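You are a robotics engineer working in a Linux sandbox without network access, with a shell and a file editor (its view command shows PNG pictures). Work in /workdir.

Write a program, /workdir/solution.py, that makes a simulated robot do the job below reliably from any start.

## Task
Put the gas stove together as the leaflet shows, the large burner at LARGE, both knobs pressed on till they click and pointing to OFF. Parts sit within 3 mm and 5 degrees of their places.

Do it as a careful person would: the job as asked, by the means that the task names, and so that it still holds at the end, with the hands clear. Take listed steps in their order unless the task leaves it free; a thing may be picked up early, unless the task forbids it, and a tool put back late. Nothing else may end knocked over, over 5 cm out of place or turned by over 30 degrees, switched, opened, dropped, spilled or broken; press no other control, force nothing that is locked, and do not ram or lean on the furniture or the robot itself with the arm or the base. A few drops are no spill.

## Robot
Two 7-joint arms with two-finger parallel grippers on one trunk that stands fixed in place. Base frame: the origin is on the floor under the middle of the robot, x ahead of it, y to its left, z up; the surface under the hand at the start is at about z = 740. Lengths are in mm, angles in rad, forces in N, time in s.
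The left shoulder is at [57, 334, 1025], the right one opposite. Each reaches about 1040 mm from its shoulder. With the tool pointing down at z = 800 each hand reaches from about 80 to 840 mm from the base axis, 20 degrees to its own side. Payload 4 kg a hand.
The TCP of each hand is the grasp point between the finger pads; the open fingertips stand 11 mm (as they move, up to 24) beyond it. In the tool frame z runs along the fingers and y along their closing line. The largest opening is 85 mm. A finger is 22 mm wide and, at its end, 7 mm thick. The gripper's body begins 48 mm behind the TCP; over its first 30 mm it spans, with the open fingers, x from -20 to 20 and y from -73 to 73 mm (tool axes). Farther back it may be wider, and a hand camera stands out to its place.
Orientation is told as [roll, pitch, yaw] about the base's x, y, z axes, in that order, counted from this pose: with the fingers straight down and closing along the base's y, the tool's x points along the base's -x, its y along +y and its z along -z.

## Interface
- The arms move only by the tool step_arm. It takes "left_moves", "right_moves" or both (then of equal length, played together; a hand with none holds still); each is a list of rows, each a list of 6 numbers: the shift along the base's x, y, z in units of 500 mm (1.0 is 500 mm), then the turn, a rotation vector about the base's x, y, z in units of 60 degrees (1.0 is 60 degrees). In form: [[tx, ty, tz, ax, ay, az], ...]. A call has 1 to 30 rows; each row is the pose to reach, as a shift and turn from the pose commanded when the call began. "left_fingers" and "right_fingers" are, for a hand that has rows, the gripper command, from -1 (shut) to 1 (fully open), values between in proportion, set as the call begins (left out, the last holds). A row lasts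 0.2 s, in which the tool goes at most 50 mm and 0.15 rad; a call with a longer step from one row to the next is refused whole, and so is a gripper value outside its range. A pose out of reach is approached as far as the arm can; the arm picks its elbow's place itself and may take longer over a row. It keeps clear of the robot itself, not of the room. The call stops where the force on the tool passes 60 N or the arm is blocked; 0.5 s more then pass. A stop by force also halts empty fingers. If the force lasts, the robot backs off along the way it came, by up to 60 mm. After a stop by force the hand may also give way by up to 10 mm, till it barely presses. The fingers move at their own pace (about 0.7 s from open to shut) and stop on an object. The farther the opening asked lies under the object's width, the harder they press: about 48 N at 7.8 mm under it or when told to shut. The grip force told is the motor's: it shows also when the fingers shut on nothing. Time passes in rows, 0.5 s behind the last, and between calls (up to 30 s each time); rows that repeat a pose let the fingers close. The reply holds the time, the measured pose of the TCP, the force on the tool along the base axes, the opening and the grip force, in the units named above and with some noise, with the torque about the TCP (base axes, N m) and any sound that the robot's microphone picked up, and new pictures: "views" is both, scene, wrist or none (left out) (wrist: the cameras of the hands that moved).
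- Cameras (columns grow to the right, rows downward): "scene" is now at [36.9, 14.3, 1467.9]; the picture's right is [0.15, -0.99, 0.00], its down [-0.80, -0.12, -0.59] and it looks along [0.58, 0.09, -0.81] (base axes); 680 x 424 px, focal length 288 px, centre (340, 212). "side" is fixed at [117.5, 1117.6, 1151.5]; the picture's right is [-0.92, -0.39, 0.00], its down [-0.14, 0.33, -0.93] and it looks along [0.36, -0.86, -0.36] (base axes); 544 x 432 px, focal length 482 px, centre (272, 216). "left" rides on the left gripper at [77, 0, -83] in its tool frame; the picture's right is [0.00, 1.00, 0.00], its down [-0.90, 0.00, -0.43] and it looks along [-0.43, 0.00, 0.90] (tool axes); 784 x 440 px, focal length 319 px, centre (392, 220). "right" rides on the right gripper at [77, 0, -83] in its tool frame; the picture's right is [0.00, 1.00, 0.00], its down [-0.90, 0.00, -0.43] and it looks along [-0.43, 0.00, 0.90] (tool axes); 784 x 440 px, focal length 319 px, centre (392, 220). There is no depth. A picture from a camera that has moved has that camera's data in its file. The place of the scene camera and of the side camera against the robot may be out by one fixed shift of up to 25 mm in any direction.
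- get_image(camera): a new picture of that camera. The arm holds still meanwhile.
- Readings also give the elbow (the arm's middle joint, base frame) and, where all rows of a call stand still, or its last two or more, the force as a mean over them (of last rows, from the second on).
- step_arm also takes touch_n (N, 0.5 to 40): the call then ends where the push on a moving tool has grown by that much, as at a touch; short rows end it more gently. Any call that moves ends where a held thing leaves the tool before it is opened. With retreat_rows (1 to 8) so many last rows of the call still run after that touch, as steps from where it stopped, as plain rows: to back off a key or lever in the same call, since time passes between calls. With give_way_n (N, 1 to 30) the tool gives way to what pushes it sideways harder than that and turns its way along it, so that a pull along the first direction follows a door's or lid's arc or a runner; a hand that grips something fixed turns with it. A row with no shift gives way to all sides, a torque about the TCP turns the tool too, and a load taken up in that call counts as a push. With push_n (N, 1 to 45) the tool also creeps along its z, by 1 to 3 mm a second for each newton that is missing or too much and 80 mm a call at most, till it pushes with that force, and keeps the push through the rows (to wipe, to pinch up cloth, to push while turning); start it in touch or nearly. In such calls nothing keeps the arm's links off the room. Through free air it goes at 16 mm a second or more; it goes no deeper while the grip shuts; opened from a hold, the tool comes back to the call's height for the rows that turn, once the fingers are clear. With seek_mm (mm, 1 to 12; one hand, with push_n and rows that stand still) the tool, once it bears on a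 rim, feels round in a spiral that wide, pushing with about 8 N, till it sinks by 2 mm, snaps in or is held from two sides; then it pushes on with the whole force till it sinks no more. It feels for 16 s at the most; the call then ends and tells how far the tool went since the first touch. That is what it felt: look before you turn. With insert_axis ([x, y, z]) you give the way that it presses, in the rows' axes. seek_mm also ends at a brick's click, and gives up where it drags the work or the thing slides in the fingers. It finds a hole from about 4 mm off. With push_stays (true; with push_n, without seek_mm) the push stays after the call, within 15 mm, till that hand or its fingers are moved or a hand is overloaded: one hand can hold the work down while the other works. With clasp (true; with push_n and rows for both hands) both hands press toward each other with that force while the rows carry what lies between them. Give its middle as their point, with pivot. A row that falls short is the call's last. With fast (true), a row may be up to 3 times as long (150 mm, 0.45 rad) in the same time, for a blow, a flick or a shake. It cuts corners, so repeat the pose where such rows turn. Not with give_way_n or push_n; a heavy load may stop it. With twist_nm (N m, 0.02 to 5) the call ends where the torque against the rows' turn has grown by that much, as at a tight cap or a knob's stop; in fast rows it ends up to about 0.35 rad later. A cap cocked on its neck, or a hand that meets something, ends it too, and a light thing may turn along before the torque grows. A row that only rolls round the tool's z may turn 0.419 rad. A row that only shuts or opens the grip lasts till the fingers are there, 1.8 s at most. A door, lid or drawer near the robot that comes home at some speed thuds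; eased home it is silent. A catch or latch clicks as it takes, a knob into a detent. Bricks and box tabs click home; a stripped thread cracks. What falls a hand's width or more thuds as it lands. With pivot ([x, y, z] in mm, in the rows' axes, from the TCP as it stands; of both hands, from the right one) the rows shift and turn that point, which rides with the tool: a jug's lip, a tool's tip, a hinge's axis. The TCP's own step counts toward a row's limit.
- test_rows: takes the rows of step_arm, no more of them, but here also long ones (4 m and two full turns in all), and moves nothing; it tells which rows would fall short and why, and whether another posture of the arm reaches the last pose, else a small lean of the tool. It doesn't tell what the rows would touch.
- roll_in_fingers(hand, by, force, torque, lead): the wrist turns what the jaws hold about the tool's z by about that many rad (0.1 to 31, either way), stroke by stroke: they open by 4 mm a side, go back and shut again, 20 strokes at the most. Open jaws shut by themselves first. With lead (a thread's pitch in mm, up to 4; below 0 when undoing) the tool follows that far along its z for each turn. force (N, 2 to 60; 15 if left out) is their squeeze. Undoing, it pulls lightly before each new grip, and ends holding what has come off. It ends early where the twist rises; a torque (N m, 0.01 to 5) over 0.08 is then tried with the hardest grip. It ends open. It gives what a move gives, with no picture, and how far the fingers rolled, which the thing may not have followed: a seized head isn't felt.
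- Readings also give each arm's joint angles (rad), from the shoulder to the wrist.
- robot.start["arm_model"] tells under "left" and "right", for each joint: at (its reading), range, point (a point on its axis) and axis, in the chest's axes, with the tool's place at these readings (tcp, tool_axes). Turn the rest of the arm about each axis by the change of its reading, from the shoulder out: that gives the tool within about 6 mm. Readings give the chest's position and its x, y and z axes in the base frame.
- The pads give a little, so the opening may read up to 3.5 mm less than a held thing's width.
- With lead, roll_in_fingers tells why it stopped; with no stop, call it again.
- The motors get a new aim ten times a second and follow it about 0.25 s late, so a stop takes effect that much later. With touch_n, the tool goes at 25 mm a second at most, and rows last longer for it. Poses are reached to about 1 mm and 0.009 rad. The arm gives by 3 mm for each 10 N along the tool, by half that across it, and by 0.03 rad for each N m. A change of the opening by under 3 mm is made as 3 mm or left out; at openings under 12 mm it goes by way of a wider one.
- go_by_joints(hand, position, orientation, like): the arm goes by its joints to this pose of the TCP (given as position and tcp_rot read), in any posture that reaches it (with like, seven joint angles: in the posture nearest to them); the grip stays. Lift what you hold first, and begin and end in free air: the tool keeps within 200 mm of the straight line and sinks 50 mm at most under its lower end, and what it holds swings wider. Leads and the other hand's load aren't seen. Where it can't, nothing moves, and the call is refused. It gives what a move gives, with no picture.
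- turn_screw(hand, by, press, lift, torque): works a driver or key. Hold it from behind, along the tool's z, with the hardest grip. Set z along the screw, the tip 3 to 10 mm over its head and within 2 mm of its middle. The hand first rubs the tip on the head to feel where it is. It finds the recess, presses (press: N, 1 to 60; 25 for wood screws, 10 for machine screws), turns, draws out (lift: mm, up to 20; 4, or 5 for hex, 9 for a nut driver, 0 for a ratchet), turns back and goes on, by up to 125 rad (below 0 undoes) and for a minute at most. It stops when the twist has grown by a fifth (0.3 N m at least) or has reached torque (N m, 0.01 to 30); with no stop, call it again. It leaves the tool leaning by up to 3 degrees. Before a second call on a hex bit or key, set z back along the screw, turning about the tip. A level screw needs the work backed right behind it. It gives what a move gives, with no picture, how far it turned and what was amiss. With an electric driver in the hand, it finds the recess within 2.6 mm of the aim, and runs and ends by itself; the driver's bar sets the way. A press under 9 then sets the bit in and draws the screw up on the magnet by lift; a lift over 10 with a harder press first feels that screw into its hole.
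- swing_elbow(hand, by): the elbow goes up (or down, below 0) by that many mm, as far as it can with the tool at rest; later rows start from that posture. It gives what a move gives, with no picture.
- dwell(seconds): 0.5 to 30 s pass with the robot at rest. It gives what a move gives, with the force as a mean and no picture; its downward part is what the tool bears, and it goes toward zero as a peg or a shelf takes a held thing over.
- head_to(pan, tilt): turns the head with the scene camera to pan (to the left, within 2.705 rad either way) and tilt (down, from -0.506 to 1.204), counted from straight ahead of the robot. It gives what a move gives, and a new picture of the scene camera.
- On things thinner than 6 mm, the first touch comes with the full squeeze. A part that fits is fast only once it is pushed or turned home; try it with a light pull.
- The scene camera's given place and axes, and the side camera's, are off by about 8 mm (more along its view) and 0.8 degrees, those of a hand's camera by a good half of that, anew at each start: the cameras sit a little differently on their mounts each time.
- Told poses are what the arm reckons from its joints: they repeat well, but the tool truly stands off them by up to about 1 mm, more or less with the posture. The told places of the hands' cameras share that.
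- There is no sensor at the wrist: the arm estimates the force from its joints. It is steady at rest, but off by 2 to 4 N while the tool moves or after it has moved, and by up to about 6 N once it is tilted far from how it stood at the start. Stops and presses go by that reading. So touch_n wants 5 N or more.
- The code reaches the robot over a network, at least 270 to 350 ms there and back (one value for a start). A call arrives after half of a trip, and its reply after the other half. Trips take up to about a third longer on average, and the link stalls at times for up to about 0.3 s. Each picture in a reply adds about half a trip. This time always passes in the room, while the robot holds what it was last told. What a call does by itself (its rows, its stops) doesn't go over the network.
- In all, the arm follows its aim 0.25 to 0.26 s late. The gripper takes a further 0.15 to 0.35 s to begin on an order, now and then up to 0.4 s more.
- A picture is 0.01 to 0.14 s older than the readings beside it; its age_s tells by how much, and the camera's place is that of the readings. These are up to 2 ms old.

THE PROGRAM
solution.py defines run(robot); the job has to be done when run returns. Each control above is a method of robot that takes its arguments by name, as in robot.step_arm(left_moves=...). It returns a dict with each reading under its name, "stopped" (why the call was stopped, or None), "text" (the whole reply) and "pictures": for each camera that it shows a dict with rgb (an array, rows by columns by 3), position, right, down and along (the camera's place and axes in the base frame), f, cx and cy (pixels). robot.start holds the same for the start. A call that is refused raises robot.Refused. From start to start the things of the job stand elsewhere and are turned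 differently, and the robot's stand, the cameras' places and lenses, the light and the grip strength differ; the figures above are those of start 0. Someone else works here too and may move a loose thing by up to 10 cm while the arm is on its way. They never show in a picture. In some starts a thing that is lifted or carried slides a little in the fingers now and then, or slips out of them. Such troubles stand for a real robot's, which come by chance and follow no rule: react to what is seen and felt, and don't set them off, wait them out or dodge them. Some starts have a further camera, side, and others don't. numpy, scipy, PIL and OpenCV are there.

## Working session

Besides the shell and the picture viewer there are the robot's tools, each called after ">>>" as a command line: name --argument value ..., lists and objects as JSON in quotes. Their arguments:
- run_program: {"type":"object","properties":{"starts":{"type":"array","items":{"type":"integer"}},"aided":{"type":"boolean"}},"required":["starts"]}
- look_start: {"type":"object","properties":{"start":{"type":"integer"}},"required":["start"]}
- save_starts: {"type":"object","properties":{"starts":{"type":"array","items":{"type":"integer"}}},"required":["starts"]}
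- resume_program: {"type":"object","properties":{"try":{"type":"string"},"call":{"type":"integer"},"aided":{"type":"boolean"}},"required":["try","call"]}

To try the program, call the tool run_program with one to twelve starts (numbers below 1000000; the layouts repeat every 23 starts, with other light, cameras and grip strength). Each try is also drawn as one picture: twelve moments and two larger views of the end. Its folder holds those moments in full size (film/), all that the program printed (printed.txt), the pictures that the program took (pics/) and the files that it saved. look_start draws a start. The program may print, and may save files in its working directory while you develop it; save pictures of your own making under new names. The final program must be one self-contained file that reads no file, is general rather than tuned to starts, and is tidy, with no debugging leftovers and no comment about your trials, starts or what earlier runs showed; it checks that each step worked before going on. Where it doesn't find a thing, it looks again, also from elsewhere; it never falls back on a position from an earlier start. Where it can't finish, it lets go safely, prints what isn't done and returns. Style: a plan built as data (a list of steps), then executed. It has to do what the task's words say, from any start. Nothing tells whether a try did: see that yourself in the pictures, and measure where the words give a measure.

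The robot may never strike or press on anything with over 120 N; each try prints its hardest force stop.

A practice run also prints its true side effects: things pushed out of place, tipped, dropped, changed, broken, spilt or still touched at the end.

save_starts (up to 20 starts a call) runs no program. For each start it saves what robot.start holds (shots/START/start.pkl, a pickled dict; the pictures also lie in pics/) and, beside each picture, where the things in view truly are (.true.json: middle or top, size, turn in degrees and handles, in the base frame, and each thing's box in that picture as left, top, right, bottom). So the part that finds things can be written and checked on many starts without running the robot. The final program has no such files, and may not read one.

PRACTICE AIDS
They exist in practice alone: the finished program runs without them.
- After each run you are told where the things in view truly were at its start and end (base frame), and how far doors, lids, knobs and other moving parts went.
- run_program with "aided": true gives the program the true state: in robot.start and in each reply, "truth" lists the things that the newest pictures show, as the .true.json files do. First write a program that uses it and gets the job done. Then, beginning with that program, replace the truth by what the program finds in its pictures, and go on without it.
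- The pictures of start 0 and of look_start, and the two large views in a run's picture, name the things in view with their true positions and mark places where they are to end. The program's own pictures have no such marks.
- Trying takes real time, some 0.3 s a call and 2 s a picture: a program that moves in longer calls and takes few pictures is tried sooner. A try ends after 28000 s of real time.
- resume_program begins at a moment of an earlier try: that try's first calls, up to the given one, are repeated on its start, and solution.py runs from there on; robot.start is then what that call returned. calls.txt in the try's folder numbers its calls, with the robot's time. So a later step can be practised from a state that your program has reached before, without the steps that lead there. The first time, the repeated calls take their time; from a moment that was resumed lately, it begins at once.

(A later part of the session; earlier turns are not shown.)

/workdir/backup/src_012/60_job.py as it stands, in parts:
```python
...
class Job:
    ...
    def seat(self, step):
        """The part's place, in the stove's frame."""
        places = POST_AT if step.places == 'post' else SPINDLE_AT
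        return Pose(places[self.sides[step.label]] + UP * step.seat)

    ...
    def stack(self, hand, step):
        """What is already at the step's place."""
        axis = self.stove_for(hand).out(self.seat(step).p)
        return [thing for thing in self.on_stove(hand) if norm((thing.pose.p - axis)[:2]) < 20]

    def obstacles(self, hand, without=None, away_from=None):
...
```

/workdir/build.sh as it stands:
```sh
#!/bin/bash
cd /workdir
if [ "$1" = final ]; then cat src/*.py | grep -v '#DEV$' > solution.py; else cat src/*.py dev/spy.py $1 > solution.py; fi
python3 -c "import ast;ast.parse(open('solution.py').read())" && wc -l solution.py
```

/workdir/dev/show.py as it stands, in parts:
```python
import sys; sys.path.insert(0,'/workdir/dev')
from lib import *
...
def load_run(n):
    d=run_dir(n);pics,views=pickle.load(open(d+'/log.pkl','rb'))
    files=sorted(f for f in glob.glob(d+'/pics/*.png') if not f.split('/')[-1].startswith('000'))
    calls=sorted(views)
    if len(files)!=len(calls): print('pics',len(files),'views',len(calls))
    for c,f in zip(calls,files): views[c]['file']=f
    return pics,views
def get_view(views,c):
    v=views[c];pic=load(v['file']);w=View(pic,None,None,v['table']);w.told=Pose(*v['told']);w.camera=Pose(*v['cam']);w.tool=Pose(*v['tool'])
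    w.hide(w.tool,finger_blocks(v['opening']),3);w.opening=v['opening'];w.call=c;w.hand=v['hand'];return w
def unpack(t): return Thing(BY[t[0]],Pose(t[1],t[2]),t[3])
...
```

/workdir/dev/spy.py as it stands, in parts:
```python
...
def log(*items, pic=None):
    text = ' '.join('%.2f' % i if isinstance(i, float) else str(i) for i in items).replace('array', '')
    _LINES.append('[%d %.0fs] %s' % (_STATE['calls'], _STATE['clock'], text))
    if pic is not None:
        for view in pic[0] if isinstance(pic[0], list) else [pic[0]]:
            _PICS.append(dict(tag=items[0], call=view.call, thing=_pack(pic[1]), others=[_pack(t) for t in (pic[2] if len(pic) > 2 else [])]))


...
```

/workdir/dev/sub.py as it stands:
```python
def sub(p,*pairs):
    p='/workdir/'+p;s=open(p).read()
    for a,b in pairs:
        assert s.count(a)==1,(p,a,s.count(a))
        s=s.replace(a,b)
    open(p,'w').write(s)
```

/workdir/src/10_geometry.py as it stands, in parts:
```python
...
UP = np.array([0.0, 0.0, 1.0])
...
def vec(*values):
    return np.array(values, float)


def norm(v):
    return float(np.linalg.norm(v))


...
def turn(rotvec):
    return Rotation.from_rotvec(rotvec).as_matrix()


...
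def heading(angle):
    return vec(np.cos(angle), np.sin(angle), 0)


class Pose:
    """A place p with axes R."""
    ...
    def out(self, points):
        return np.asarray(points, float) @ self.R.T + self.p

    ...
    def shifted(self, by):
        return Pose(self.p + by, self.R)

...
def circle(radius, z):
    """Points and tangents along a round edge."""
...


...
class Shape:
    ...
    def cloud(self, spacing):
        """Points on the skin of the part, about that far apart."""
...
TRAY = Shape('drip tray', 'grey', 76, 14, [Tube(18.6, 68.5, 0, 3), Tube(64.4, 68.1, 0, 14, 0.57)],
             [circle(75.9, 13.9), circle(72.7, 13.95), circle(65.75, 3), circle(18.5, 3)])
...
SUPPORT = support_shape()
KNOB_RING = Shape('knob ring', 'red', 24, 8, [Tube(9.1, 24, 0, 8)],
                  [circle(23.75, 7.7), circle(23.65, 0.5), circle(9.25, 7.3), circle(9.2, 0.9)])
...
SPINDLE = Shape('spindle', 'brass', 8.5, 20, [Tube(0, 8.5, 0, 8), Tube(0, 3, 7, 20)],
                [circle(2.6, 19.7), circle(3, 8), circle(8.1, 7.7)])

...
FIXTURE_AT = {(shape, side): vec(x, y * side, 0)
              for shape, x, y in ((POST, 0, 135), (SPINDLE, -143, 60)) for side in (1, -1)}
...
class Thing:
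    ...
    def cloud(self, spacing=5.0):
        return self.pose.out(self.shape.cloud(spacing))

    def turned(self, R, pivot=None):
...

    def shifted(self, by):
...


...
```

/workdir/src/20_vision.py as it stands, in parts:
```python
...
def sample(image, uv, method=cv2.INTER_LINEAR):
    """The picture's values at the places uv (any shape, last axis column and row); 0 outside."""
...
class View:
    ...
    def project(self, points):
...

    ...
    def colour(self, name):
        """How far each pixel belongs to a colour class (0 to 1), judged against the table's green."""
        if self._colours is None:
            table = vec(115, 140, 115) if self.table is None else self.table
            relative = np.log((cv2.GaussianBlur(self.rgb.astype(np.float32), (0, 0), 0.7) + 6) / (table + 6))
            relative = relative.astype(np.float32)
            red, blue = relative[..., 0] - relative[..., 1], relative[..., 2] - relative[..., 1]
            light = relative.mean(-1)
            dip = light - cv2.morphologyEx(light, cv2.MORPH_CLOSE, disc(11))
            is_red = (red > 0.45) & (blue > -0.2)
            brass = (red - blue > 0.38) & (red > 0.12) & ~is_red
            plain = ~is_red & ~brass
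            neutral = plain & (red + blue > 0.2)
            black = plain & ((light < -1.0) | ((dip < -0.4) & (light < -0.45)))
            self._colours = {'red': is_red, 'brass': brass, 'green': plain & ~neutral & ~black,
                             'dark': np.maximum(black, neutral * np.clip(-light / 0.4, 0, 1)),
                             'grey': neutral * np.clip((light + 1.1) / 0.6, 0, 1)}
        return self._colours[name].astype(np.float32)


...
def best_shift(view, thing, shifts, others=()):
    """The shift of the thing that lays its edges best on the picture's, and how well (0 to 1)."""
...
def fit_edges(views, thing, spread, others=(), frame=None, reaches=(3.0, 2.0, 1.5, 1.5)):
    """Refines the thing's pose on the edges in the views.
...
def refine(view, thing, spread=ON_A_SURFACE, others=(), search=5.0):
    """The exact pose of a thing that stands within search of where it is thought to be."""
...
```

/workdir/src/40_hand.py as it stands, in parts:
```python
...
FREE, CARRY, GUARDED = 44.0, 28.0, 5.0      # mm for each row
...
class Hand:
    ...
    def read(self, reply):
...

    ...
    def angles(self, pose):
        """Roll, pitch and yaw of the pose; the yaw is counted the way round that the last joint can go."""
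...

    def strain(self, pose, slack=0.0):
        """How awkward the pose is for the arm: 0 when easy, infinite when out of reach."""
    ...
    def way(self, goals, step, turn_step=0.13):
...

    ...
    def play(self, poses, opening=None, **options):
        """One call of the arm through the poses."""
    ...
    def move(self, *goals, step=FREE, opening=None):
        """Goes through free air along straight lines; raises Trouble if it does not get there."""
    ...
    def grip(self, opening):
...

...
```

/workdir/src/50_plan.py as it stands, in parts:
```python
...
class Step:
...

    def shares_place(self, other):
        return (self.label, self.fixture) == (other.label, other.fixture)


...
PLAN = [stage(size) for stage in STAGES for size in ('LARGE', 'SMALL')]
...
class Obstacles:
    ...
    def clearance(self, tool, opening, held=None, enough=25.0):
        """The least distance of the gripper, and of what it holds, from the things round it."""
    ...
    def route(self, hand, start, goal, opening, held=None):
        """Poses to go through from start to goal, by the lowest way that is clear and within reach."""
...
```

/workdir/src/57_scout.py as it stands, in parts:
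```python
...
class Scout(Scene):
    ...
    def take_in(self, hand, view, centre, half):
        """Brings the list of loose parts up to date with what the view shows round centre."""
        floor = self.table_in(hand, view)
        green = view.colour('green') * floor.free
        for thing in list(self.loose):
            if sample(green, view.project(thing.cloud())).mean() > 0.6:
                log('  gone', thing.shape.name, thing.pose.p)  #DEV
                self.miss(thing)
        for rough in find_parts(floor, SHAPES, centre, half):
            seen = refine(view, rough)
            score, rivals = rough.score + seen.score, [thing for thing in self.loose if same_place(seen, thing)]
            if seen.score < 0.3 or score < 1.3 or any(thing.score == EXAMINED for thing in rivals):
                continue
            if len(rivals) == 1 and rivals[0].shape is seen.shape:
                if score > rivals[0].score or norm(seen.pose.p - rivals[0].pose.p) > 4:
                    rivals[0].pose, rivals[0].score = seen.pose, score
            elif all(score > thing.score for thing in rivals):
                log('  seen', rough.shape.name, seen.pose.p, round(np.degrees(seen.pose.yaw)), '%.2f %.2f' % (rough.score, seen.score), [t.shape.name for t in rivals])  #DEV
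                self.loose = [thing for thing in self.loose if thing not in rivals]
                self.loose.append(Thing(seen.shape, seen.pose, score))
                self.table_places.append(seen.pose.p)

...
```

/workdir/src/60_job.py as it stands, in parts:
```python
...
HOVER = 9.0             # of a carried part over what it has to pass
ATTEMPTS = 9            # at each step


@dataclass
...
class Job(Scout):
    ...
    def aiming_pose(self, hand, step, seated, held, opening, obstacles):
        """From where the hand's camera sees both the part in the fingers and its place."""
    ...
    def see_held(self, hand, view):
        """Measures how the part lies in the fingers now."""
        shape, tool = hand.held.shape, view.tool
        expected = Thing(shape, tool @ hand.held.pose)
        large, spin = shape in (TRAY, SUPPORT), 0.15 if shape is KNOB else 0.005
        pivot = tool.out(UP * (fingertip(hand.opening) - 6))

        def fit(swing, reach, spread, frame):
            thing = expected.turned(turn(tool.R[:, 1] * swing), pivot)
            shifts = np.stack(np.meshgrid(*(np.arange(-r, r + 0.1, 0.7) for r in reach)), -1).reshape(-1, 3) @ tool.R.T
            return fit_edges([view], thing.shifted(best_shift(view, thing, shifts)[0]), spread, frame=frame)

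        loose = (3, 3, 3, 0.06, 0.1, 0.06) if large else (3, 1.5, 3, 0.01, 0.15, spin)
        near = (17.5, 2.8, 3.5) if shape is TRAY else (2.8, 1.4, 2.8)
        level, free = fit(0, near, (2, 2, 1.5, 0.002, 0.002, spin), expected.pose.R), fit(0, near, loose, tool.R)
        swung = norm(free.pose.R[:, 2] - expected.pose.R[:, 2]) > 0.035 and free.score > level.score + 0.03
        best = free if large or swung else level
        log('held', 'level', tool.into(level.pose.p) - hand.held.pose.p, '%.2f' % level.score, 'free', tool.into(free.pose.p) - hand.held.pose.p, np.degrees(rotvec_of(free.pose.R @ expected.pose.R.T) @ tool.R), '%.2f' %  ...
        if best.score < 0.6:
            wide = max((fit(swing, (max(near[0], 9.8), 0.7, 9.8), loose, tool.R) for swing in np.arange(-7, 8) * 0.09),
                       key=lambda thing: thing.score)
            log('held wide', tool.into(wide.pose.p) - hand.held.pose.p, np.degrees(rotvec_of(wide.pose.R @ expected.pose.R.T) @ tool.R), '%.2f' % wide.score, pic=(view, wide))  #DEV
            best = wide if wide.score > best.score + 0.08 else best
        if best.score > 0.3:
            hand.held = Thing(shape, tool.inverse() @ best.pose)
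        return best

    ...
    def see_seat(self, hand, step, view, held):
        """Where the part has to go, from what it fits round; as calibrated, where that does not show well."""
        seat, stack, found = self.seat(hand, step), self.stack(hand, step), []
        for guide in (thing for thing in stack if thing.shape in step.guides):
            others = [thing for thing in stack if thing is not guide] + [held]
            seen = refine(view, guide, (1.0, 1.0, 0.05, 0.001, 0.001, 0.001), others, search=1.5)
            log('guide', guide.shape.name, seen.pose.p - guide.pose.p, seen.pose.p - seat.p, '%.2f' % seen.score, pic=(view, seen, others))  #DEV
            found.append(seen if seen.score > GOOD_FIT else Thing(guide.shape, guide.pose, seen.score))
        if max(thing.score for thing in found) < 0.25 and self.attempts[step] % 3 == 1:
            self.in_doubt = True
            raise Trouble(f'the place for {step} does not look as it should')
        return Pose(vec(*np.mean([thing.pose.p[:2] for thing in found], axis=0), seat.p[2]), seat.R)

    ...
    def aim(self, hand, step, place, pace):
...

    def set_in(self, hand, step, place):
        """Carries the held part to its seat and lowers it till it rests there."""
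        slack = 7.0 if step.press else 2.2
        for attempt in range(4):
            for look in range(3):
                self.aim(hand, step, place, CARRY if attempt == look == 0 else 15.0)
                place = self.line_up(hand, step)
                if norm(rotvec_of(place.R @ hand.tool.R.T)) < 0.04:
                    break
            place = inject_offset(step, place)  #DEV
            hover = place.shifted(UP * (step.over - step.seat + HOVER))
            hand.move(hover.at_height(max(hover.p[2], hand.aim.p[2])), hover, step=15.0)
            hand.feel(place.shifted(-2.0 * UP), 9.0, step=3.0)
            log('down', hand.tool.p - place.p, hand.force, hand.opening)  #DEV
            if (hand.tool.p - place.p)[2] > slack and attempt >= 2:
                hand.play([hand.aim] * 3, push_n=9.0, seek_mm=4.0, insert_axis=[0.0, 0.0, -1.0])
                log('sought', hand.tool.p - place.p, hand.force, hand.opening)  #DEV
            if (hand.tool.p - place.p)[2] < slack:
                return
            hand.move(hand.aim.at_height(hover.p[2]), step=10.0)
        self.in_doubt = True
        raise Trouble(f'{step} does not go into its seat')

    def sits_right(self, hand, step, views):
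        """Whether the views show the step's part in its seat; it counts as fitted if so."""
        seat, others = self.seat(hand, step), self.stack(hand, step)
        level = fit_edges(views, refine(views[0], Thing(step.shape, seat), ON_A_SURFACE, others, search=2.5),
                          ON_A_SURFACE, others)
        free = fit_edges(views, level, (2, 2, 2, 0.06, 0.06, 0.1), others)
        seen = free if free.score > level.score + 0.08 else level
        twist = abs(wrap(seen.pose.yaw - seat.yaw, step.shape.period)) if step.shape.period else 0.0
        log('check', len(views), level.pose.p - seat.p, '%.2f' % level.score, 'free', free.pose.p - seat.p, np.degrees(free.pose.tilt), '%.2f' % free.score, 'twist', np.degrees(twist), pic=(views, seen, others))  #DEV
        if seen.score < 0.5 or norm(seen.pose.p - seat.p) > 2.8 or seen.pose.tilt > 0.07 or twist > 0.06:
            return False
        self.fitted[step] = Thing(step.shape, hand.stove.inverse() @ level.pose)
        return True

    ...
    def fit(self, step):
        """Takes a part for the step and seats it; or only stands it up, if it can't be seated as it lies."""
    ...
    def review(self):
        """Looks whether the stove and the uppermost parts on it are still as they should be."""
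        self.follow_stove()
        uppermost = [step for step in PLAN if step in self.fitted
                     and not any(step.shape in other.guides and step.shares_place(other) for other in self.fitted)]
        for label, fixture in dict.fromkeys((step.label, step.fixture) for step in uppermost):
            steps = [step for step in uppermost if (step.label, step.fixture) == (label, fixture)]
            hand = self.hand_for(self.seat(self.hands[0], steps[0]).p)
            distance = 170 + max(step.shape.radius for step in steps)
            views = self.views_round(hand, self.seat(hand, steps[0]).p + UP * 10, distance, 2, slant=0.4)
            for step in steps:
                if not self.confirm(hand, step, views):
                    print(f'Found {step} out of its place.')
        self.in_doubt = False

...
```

View /workdir/pics/m.png

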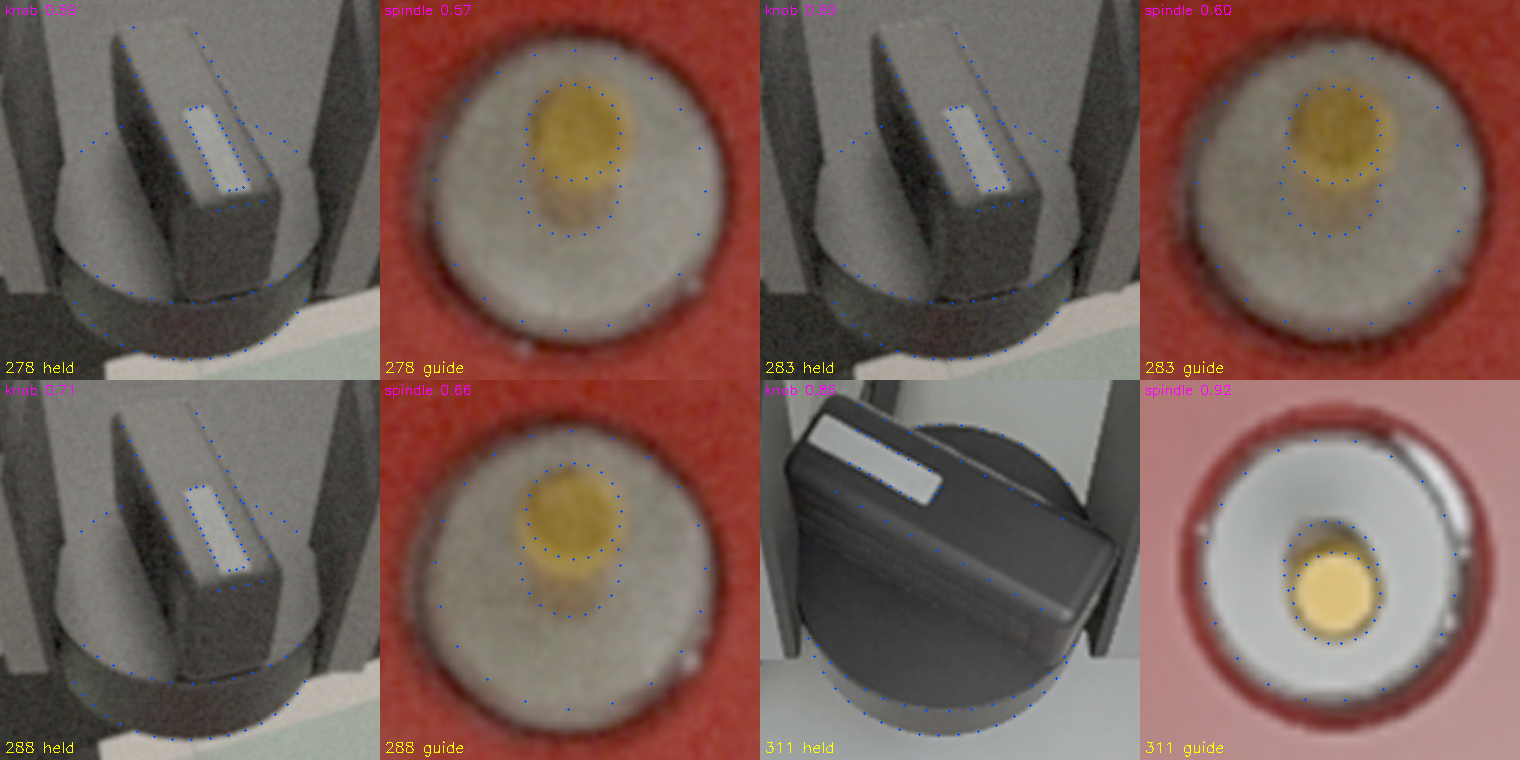

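```bash
cd /workdir && python3 - <<'E'
import sys; sys.path.insert(0,'/workdir/dev')
from sub import sub
sub('src/20_vision.py',("neutral = plain & (red + blue > 0.2)","neutral = plain & (red + blue > np.clip(0.5 * np.log(table[1] ** 2 / (table[0] * table[2])), 0.12, 0.2))"))
sub('src/57_scout.py',("            if sample(green, view.project(thing.cloud())).mean() > 0.6:\n","            if sample(green, view.project(thing.cloud())).mean() > 0.6 and refine(view, thing).score < 0.55:\n"))
E
cd dev && cat > /tmp/t.py <<'E'
import sys; sys.path.insert(0,'/workdir/dev')
from show import *
def sp(r,pin=2.6): return Shape('spindle','brass',8.5,20,SPINDLE.solids,[circle(pin,19.7),circle(3,8),circle(r,7.7)])
V=[(sp(8.1),(3,2,1.5,1.5)),(sp(8.3,2.8),(3,2,1.5,1.5)),(sp(8.3,2.8),(3,3,3)),(sp(8.4,2.9),(4,4,4)),(sp(8.2,2.8),(4,4,4))]
A=[]
for n in ('13.9','12.0','12.3','12.5','12.6','12.7'):
    pics,views=load_run(n)
    for p in pics:
        if p['tag']=='guide' and p['thing'][0]=='spindle' and p['others'][-1][0]=='knob':
            v=get_view(views,p['call']);st=Pose(*views[p['call']]['stove']);t=unpack(p['thing']);oth=[unpack(o) for o in p['others']]
            nom=min((st.out(FIXTURE_AT[SPINDLE,s]) for s in (1,-1)),key=lambda q:norm(q-t.pose.p));o=[];sp_=[]
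            for shape,re_ in V:
                R=[fit_edges([v],Thing(shape,Pose(nom+vec(*d,0))),(1,1,.05,.001,.001,.001),oth,reaches=re_) for d in ((0,0),(.7,0),(-.7,0),(0,.7),(0,-.7))]
                o.append('%s%.2f'%((R[0].pose.p-nom)[:2],R[0].score));sp_.append(max(norm(r.pose.p-R[0].pose.p) for r in R))
            A.append(sp_);print(n,p['call'],(t.pose.p-nom)[:2],'|',' '.join(o))
print(np.mean(A,0),np.max(A,0))
E
python3 /tmp/t.py; python3 t_survey.py 12.0 12.3 13.4 13.9 12.7 12.6 | cut -c1-200
```

```text
13.9 278 [-0.08 -0.94] | [-0.06 -0.89]0.49 [ 0.12 -0.78]0.51 [ 0.09 -0.69]0.53 [ 0.07 -0.62]0.68 [ 0.08 -0.72]0.47
13.9 283 [ 0.01 -1.04] | [-0.2 -0.2]0.47 [ 0.24 -0.78]0.66 [ 0.21 -0.76]0.68 [ 0.19 -0.69]0.77 [ 0.2  -0.83]0.64
13.9 288 [-0.45 -0.07] | [-0.47 -0.06]0.68 [-0.1  -0.03]0.58 [ 0.   -0.38]0.55 [ 0.01 -0.36]0.60 [-0.02 -0.42]0.43
13.9 311 [-0.12  0.09] | [-0.12  0.08]0.92 [-0.12 -0.02]0.89 [-0.14 -0.01]0.89 [-0.15 -0.04]0.77 [-0.14 -0.  ]0.89
12.0 279 [-0.65  0.19] | [-0.57  0.27]0.85 [-0.08 -0.02]0.72 [-0.15 -0.18]0.74 [-0.16 -0.12]0.77 [-0.23 -0.14]0.55
12.0 281 [-0.36  0.42] | [-0.4   0.39]0.76 [0.   0.12]0.59 [-0.14  0.13]0.61 [-0.07  0.11]0.65 [-0.19  0.19]0.59
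12.0 303 [-0.93  0.11] | [-0.91  0.02]0.81 [-0.37  0.51]0.75 [-0.73  0.4 ]0.66 [-0.69  0.39]0.60 [-0.87  0.29]0.79
12.3 277 [0.19 1.1 ] | [0.27 1.05]0.87 [0.03 0.88]0.89 [0.04 0.92]0.85 [-0.06  0.93]0.77 [0.04 0.98]0.83
12.3 301 [ 0.01 -0.18] | [ 0.01 -0.17]0.87 [ 0.14 -0.14]0.79 [ 0.04 -0.08]0.77 [0.3  0.11]0.62 [ 0.11 -0.03]0.81
12.5 279 [0.45 0.33] | [0.44 0.31]0.74 [0.79 0.44]0.79 [0.7  0.38]0.64 [0.67 0.41]0.70 [0.56 0.35]0.64
12.5 303 [-0.33  0.07] | [-0.32  0.12]0.92 [-0.25 -0.09]0.70 [-0.33 -0.05]0.74 [-0.32 -0.04]0.60 [-0.29  0.  ]0.68
12.6 280 [-0.12 -0.33] | [-0.12 -0.33]0.87 [-0.03 -0.5 ]0.87 [-0.04 -0.55]0.87 [-0.03 -0.61]0.85 [-0.08 -0.61]0.83
12.6 303 [ 0.07 -0.61] | [ 0.07 -0.54]0.87 [ 0.61 -0.52]0.87 [ 0.51 -0.5 ]0.87 [ 0.52 -0.52]0.85 [ 0.35 -0.47]0.64
12.7 279 [-0.1   0.05] | [-0.1   0.04]0.59 [ 0.2  -0.06]0.72 [ 0.15 -0.03]0.74 [0.07 0.02]0.80 [ 0.13 -0.01]0.65
12.7 302 [-0.51  0.19] | [-0.52  0.18]0.75 [-0.25  0.16]0.81 [-0.24  0.19]0.81 [-0.16  0.3 ]0.72 [-0.25  0.19]0.81
[0.4  0.22 0.1  0.06 0.07] [1.06 0.63 0.46 0.22 0.15]
12.0 leaflet [723.22 120.96 739.93] 2.01 was [723.17 121.22 739.93] 2.01
  found 16 min score 1.66 {}
12.3 leaflet [ 745.39 -104.61  740.14] -10.03 was [ 745.39 -102.67  740.14] -10.03
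  found 16 min score 1.69 {}
13.4 leaflet [722.45 -67.23 740.84] -4.01 was [721.72 -63.79 740.84] -4.01
  found 16 min score 1.74 {}
   98 drip tray [('  seen', 'drip tray', array([ 387.54, -444.78,  740.83]), 0, '0.83 0.96', [])] [] 0.1s
   118 large burner cup [('  seen', 'large burner cup', array([306.86, 515.72, 740.02]), 0, '0.87 0.89', [])] [] 0.1s
   123 large burner cup [('  seen', 'large burner cup', array([307.09, 515.55, 740.02]), 0, '0.84 0.86', [])] [] 0.1s
   134 large burner cup [('  seen', 'large burner cup', array([306.92, 515.57, 740.02]), 0, '0.87 0.87', [])] [] 0.1s
   139 large burner cup [('  seen', 'large burner cup', array([306.93, 515.5 , 740.02]), 0, '0.85 0.85', [])] [] 0.1s
   144 large burner cup [('  seen', 'large burner cup', array([306.98, 515.52, 740.02]), 0, '0.87 0.86', [])] [] 0.1s
   155 large burner cup [('  seen', 'large burner cup', array([307.03, 515.56, 740.02]), 0, '0.87 0.87', [])] [] 0.1s
   166 large burner cup [('  seen', 'large burner cup', array([306.8 , 515.37, 740.02]), 0, '0.85 0.89', [])] [] 0.1s
   171 large burner cup [('  seen', 'large burner cup', array([307.03, 515.68, 740.02]), 0, '0.88 0.86', [])] [] 0.1s
13.9 leaflet [684.86 -69.29 739.84] 9.74 was [684.84 -69.26 739.84] 9.74
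  found 16 min score 1.54 {}
12.7 leaflet [704.48 128.67 739.85] -7.45 was [702.48 130.64 739.85] -7.45
  found 16 min score 1.43 {}
12.6 leaflet [638.5   -5.97 740.27] -0.57 was [640.36  -8.2  740.27] -0.57
  found 16 min score 1.67 {}
```

```bash
cd /workdir && python3 - <<'E'
import sys; sys.path.insert(0,'/workdir/dev')
from sub import sub
sub('src/10_geometry.py',("[circle(2.6, 19.7), circle(3, 8), circle(8.1, 7.7)]","[circle(2.8, 19.7), circle(3, 8), circle(8.3, 7.7)]"))
s=open('/workdir/src/60_job.py').read()
a=s.index("        def fit(swing, reach");b=s.index("        swung = ")
s=s[:a]+'''        def fit(swings, sags, reach, spread, frame=tool.R):
            shifts = np.stack(np.meshgrid(*(np.arange(-r, r + 0.1, 0.7) for r in reach)), -1).reshape(-1, 3) @ tool.R.T
            guesses = [expected.turned(turn(tool.R @ vec(sag, swing, 0)), pivot)
                       for swing in swings for sag in (sags if large else [0])]
            guesses = sorted(((*best_shift(view, thing, shifts), thing) for thing in guesses), key=lambda g: -g[1])
            return max((fit_edges([view], thing.shifted(shift), spread, frame=frame) for shift, _, thing in guesses[:6]),
                       key=lambda thing: thing.score)

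        loose = (3, 3, 3, 0.06, 0.1, 0.06) if large else (3, 1.5, 3, 0.01, 0.15, spin)
        near = (17.5, 1.4, 2.8) if shape is TRAY else (2.8, 1.4, 2.8)
        level = fit([0], [0], near, (2, 2, 1.5, 0.002, 0.002, spin), expected.pose.R)
        free = fit([0], np.arange(-5, 6) * 0.03, near, loose)
'''+s[b:]
open('/workdir/src/60_job.py','w').write(s)
sub('src/60_job.py',
("""            wide = max((fit(swing, (max(near[0], 9.8), 0.7, 9.8), loose, tool.R) for swing in np.arange(-7, 8) * 0.09),
                       key=lambda thing: thing.score)
""","""            wide = fit(np.arange(-8, 9) * 0.09, (-0.07, 0, 0.07), (9.8, 0.7, 9.8), loose)
"""),
("""            seen = refine(view, guide, (1.0, 1.0, 0.05, 0.001, 0.001, 0.001), others, search=1.5)
""","""            seen = refine(view, guide, AS_CALIBRATED, others, search=1.5)
            if guide.shape is SPINDLE:
                seen = fit_edges([view], seen, AS_CALIBRATED, others, reaches=(4.0, 4.0))
"""),
("ATTEMPTS = 9            # at each step\n","ATTEMPTS = 9            # at each step\nAS_CALIBRATED = (1.0, 1.0, 0.05, 0.001, 0.001, 0.001)\n"),
("> slack and attempt >= 2:","> slack and attempt >= 1:"),
("        seen = free if free.score > level.score + 0.08 else level\n",
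 "        cocked = free.score > level.score + 0.08 and free.cloud(2.0)[:, 2].min() > seat.p[2] - 0.7\n        seen = free if cocked else level\n"),
("""        uppermost = [step for step in PLAN if step in self.fitted
                     and not any(step.shape in other.guides and step.shares_place(other) for other in self.fitted)]
""","""        uppermost = [step for step in PLAN
                     if step in self.fitted and not any(other.covers(step) for other in self.fitted)]
"""))
sub('src/50_plan.py',("""    def shares_place(self, other):
        return (self.label, self.fixture) == (other.label, other.fixture)
""","""    def covers(self, other):
        return self.label == other.label and (other.shape in self.guides or self.press and other.shape is KNOB_RING)
"""))
E
cat > dev/inject.py <<'E'


# ---- fault injection (development only)
_rng = np.random.default_rng(int(time.time() * 1000) % 2 ** 31)
_DROP_CHANCE, _OFFSET, _TUMBLE = 0.0, 0.0, 0.0
_set_in, _play, _ARMED, _DONE = Job.set_in, Hand.play, {'at': None}, set()


def _faulty_set_in(self, hand, step, place):
    if step not in _DONE and _rng.random() < _DROP_CHANCE:
        _DONE.add(step)
        pose = self.aiming_pose(hand, step, place, hand.held, hand.opening, self.obstacles(hand))
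        goals = self.obstacles(hand).route(hand, hand.aim, pose, hand.opening, hand.held)
        poses = hand.way(goals, CARRY, 0.12)
        k = int(_rng.integers(1, len(poses) + 1))
        tumble = _rng.random() < _TUMBLE
        if tumble:
            poses = hand.way([hand.aim.shifted(UP * 45)], CARRY)
            k = len(poses)
        for first in range(0, k, 20):
            hand.play(poses[first:min(k, first + 20)])
        if tumble:
            for _ in range(20):
                pose = Pose(hand.aim.p, turn(hand.aim.R[:, 1] * _rng.choice([-1, 1]) * _rng.uniform(0.5, 1.1)) @ hand.aim.R)
                if hand.strain(pose) < np.inf and self.obstacles(hand).clearance(pose, hand.opening, hand.held) > 8 and abs(hand.angles(pose)[1]) < 1.2:
                    hand.move(pose, step=CARRY)
                    break
        log('INJECTED DROP', k, len(poses), hand.tool.p, 'tumble' if tumble else '')
        held, hand.held = hand.held, None
        hand.play((poses[k:k + 4] if not tumble else []) or [hand.aim] * 4, max(hand.opening + 9, 13))
        hand.play([hand.aim] * 3)
        hand.held = held
        hand.grip(max(hand.grasp.width - 11, 0))
    return _set_in(self, hand, step, place)


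Job.set_in = _faulty_set_in


def inject_offset(step, place):
    return place.shifted(_OFFSET * heading(1.7 * PLAN.index(step))) if step.shape is not SUPPORT else place
E
(cat dev/inject.py; echo "_OFFSET = 2.5") > /tmp/inj.py; ./build.sh /tmp/inj.py
```

```text
2334 solution.py
```

>>> run_program --starts '[4]' --aided true

```text
start 4: the program ran to its end; ended at 1385 s after 566 calls; force stops 0; side effects: none; picture: runs/014_start4/film.png
truly, at the start (base frame, mm): gas stove middle [508.0, -55.0, 785.0], turned -92.0 degrees; drip tray middle [380.0, 312.0, 747.0], turned -84.0 degrees; large burner cup middle [307.0, 516.0, 757.0], turned -42.0 degrees; large flame ring middle [500.0, -647.0, 747.0], turned -44.0 degrees; centre burner middle [878.0, 187.0, 757.0], turned -147.0 degrees; pan support middle [583.0, 337.0, 773.0], turned -89.0 degrees; large burner lid middle [658.0, 563.0, 745.0], turned 89.0 degrees; knob ring middle [735.0, 254.0, 744.0], turned 148.0 degrees; drip tray middle [395.0, -422.0, 747.0], turned -90.0 degrees; small burner cup middle [357.0, -600.0, 757.0], turned 36.0 degrees; small flame ring middle [414.0, 512.0, 747.0], turned 33.0 degrees; centre burner middle [746.0, -350.0, 757.0], turned 47.0 degrees; pan support middle [591.0, -449.0, 773.0], turned -93.0 degrees; small burner lid middle [838.0, -555.0, 745.0], turned -179.0 degrees; knob ring middle [884.0, -340.0, 744.0], turned 44.0 degrees; stove knob middle [736.0, 392.0, 754.0], turned -111.0 degrees
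truly, at the end (base frame, mm): gas stove middle [508.0, -55.0, 785.0], turned -92.0 degrees; drip tray middle [531.0, 79.0, 817.0], turned -88.0 degrees; large burner cup middle [529.0, 79.0, 830.0], turned -40.0 degrees; large flame ring middle [529.0, 78.0, 839.0], turned 57.0 degrees; centre burner middle [529.0, 79.0, 849.0], turned -146.0 degrees; pan support middle [530.0, 79.0, 843.0], turned -92.0 degrees; large burner lid middle [528.0, 78.0, 846.0], turned 87.0 degrees; knob ring middle [385.0, 10.0, 814.0], turned 147.0 degrees; drip tray middle [521.0, -190.0, 817.0], turned -94.0 degrees; small burner cup middle [520.0, -191.0, 830.0], turned 32.0 degrees; small flame ring middle [520.0, -192.0, 839.0], turned 30.0 degrees; centre burner middle [520.0, -191.0, 849.0], turned 45.0 degrees; pan support middle [520.0, -189.0, 843.0], turned -92.0 degrees; small burner lid middle [519.0, -191.0, 846.0], turned 179.0 degrees; knob ring middle [380.0, -111.0, 814.0], turned -138.0 degrees; stove knob middle [385.0, 9.0, 832.0], turned -93.0 degrees
At the large flame ring at LARGE: the large flame ring slipped out of the fingers.
At the large burner lid at LARGE: the large burner lid slipped out of the fingers.
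At the knob ring at LARGE: the knob ring slipped out of the fingers.
At the knob ring at LARGE: the knob ring has slid too far in the fingers.
At the knob at LARGE: the knob slipped out of the fingers.
At the knob at LARGE: the knob at LARGE does not sit right.
The stove is put together.
```

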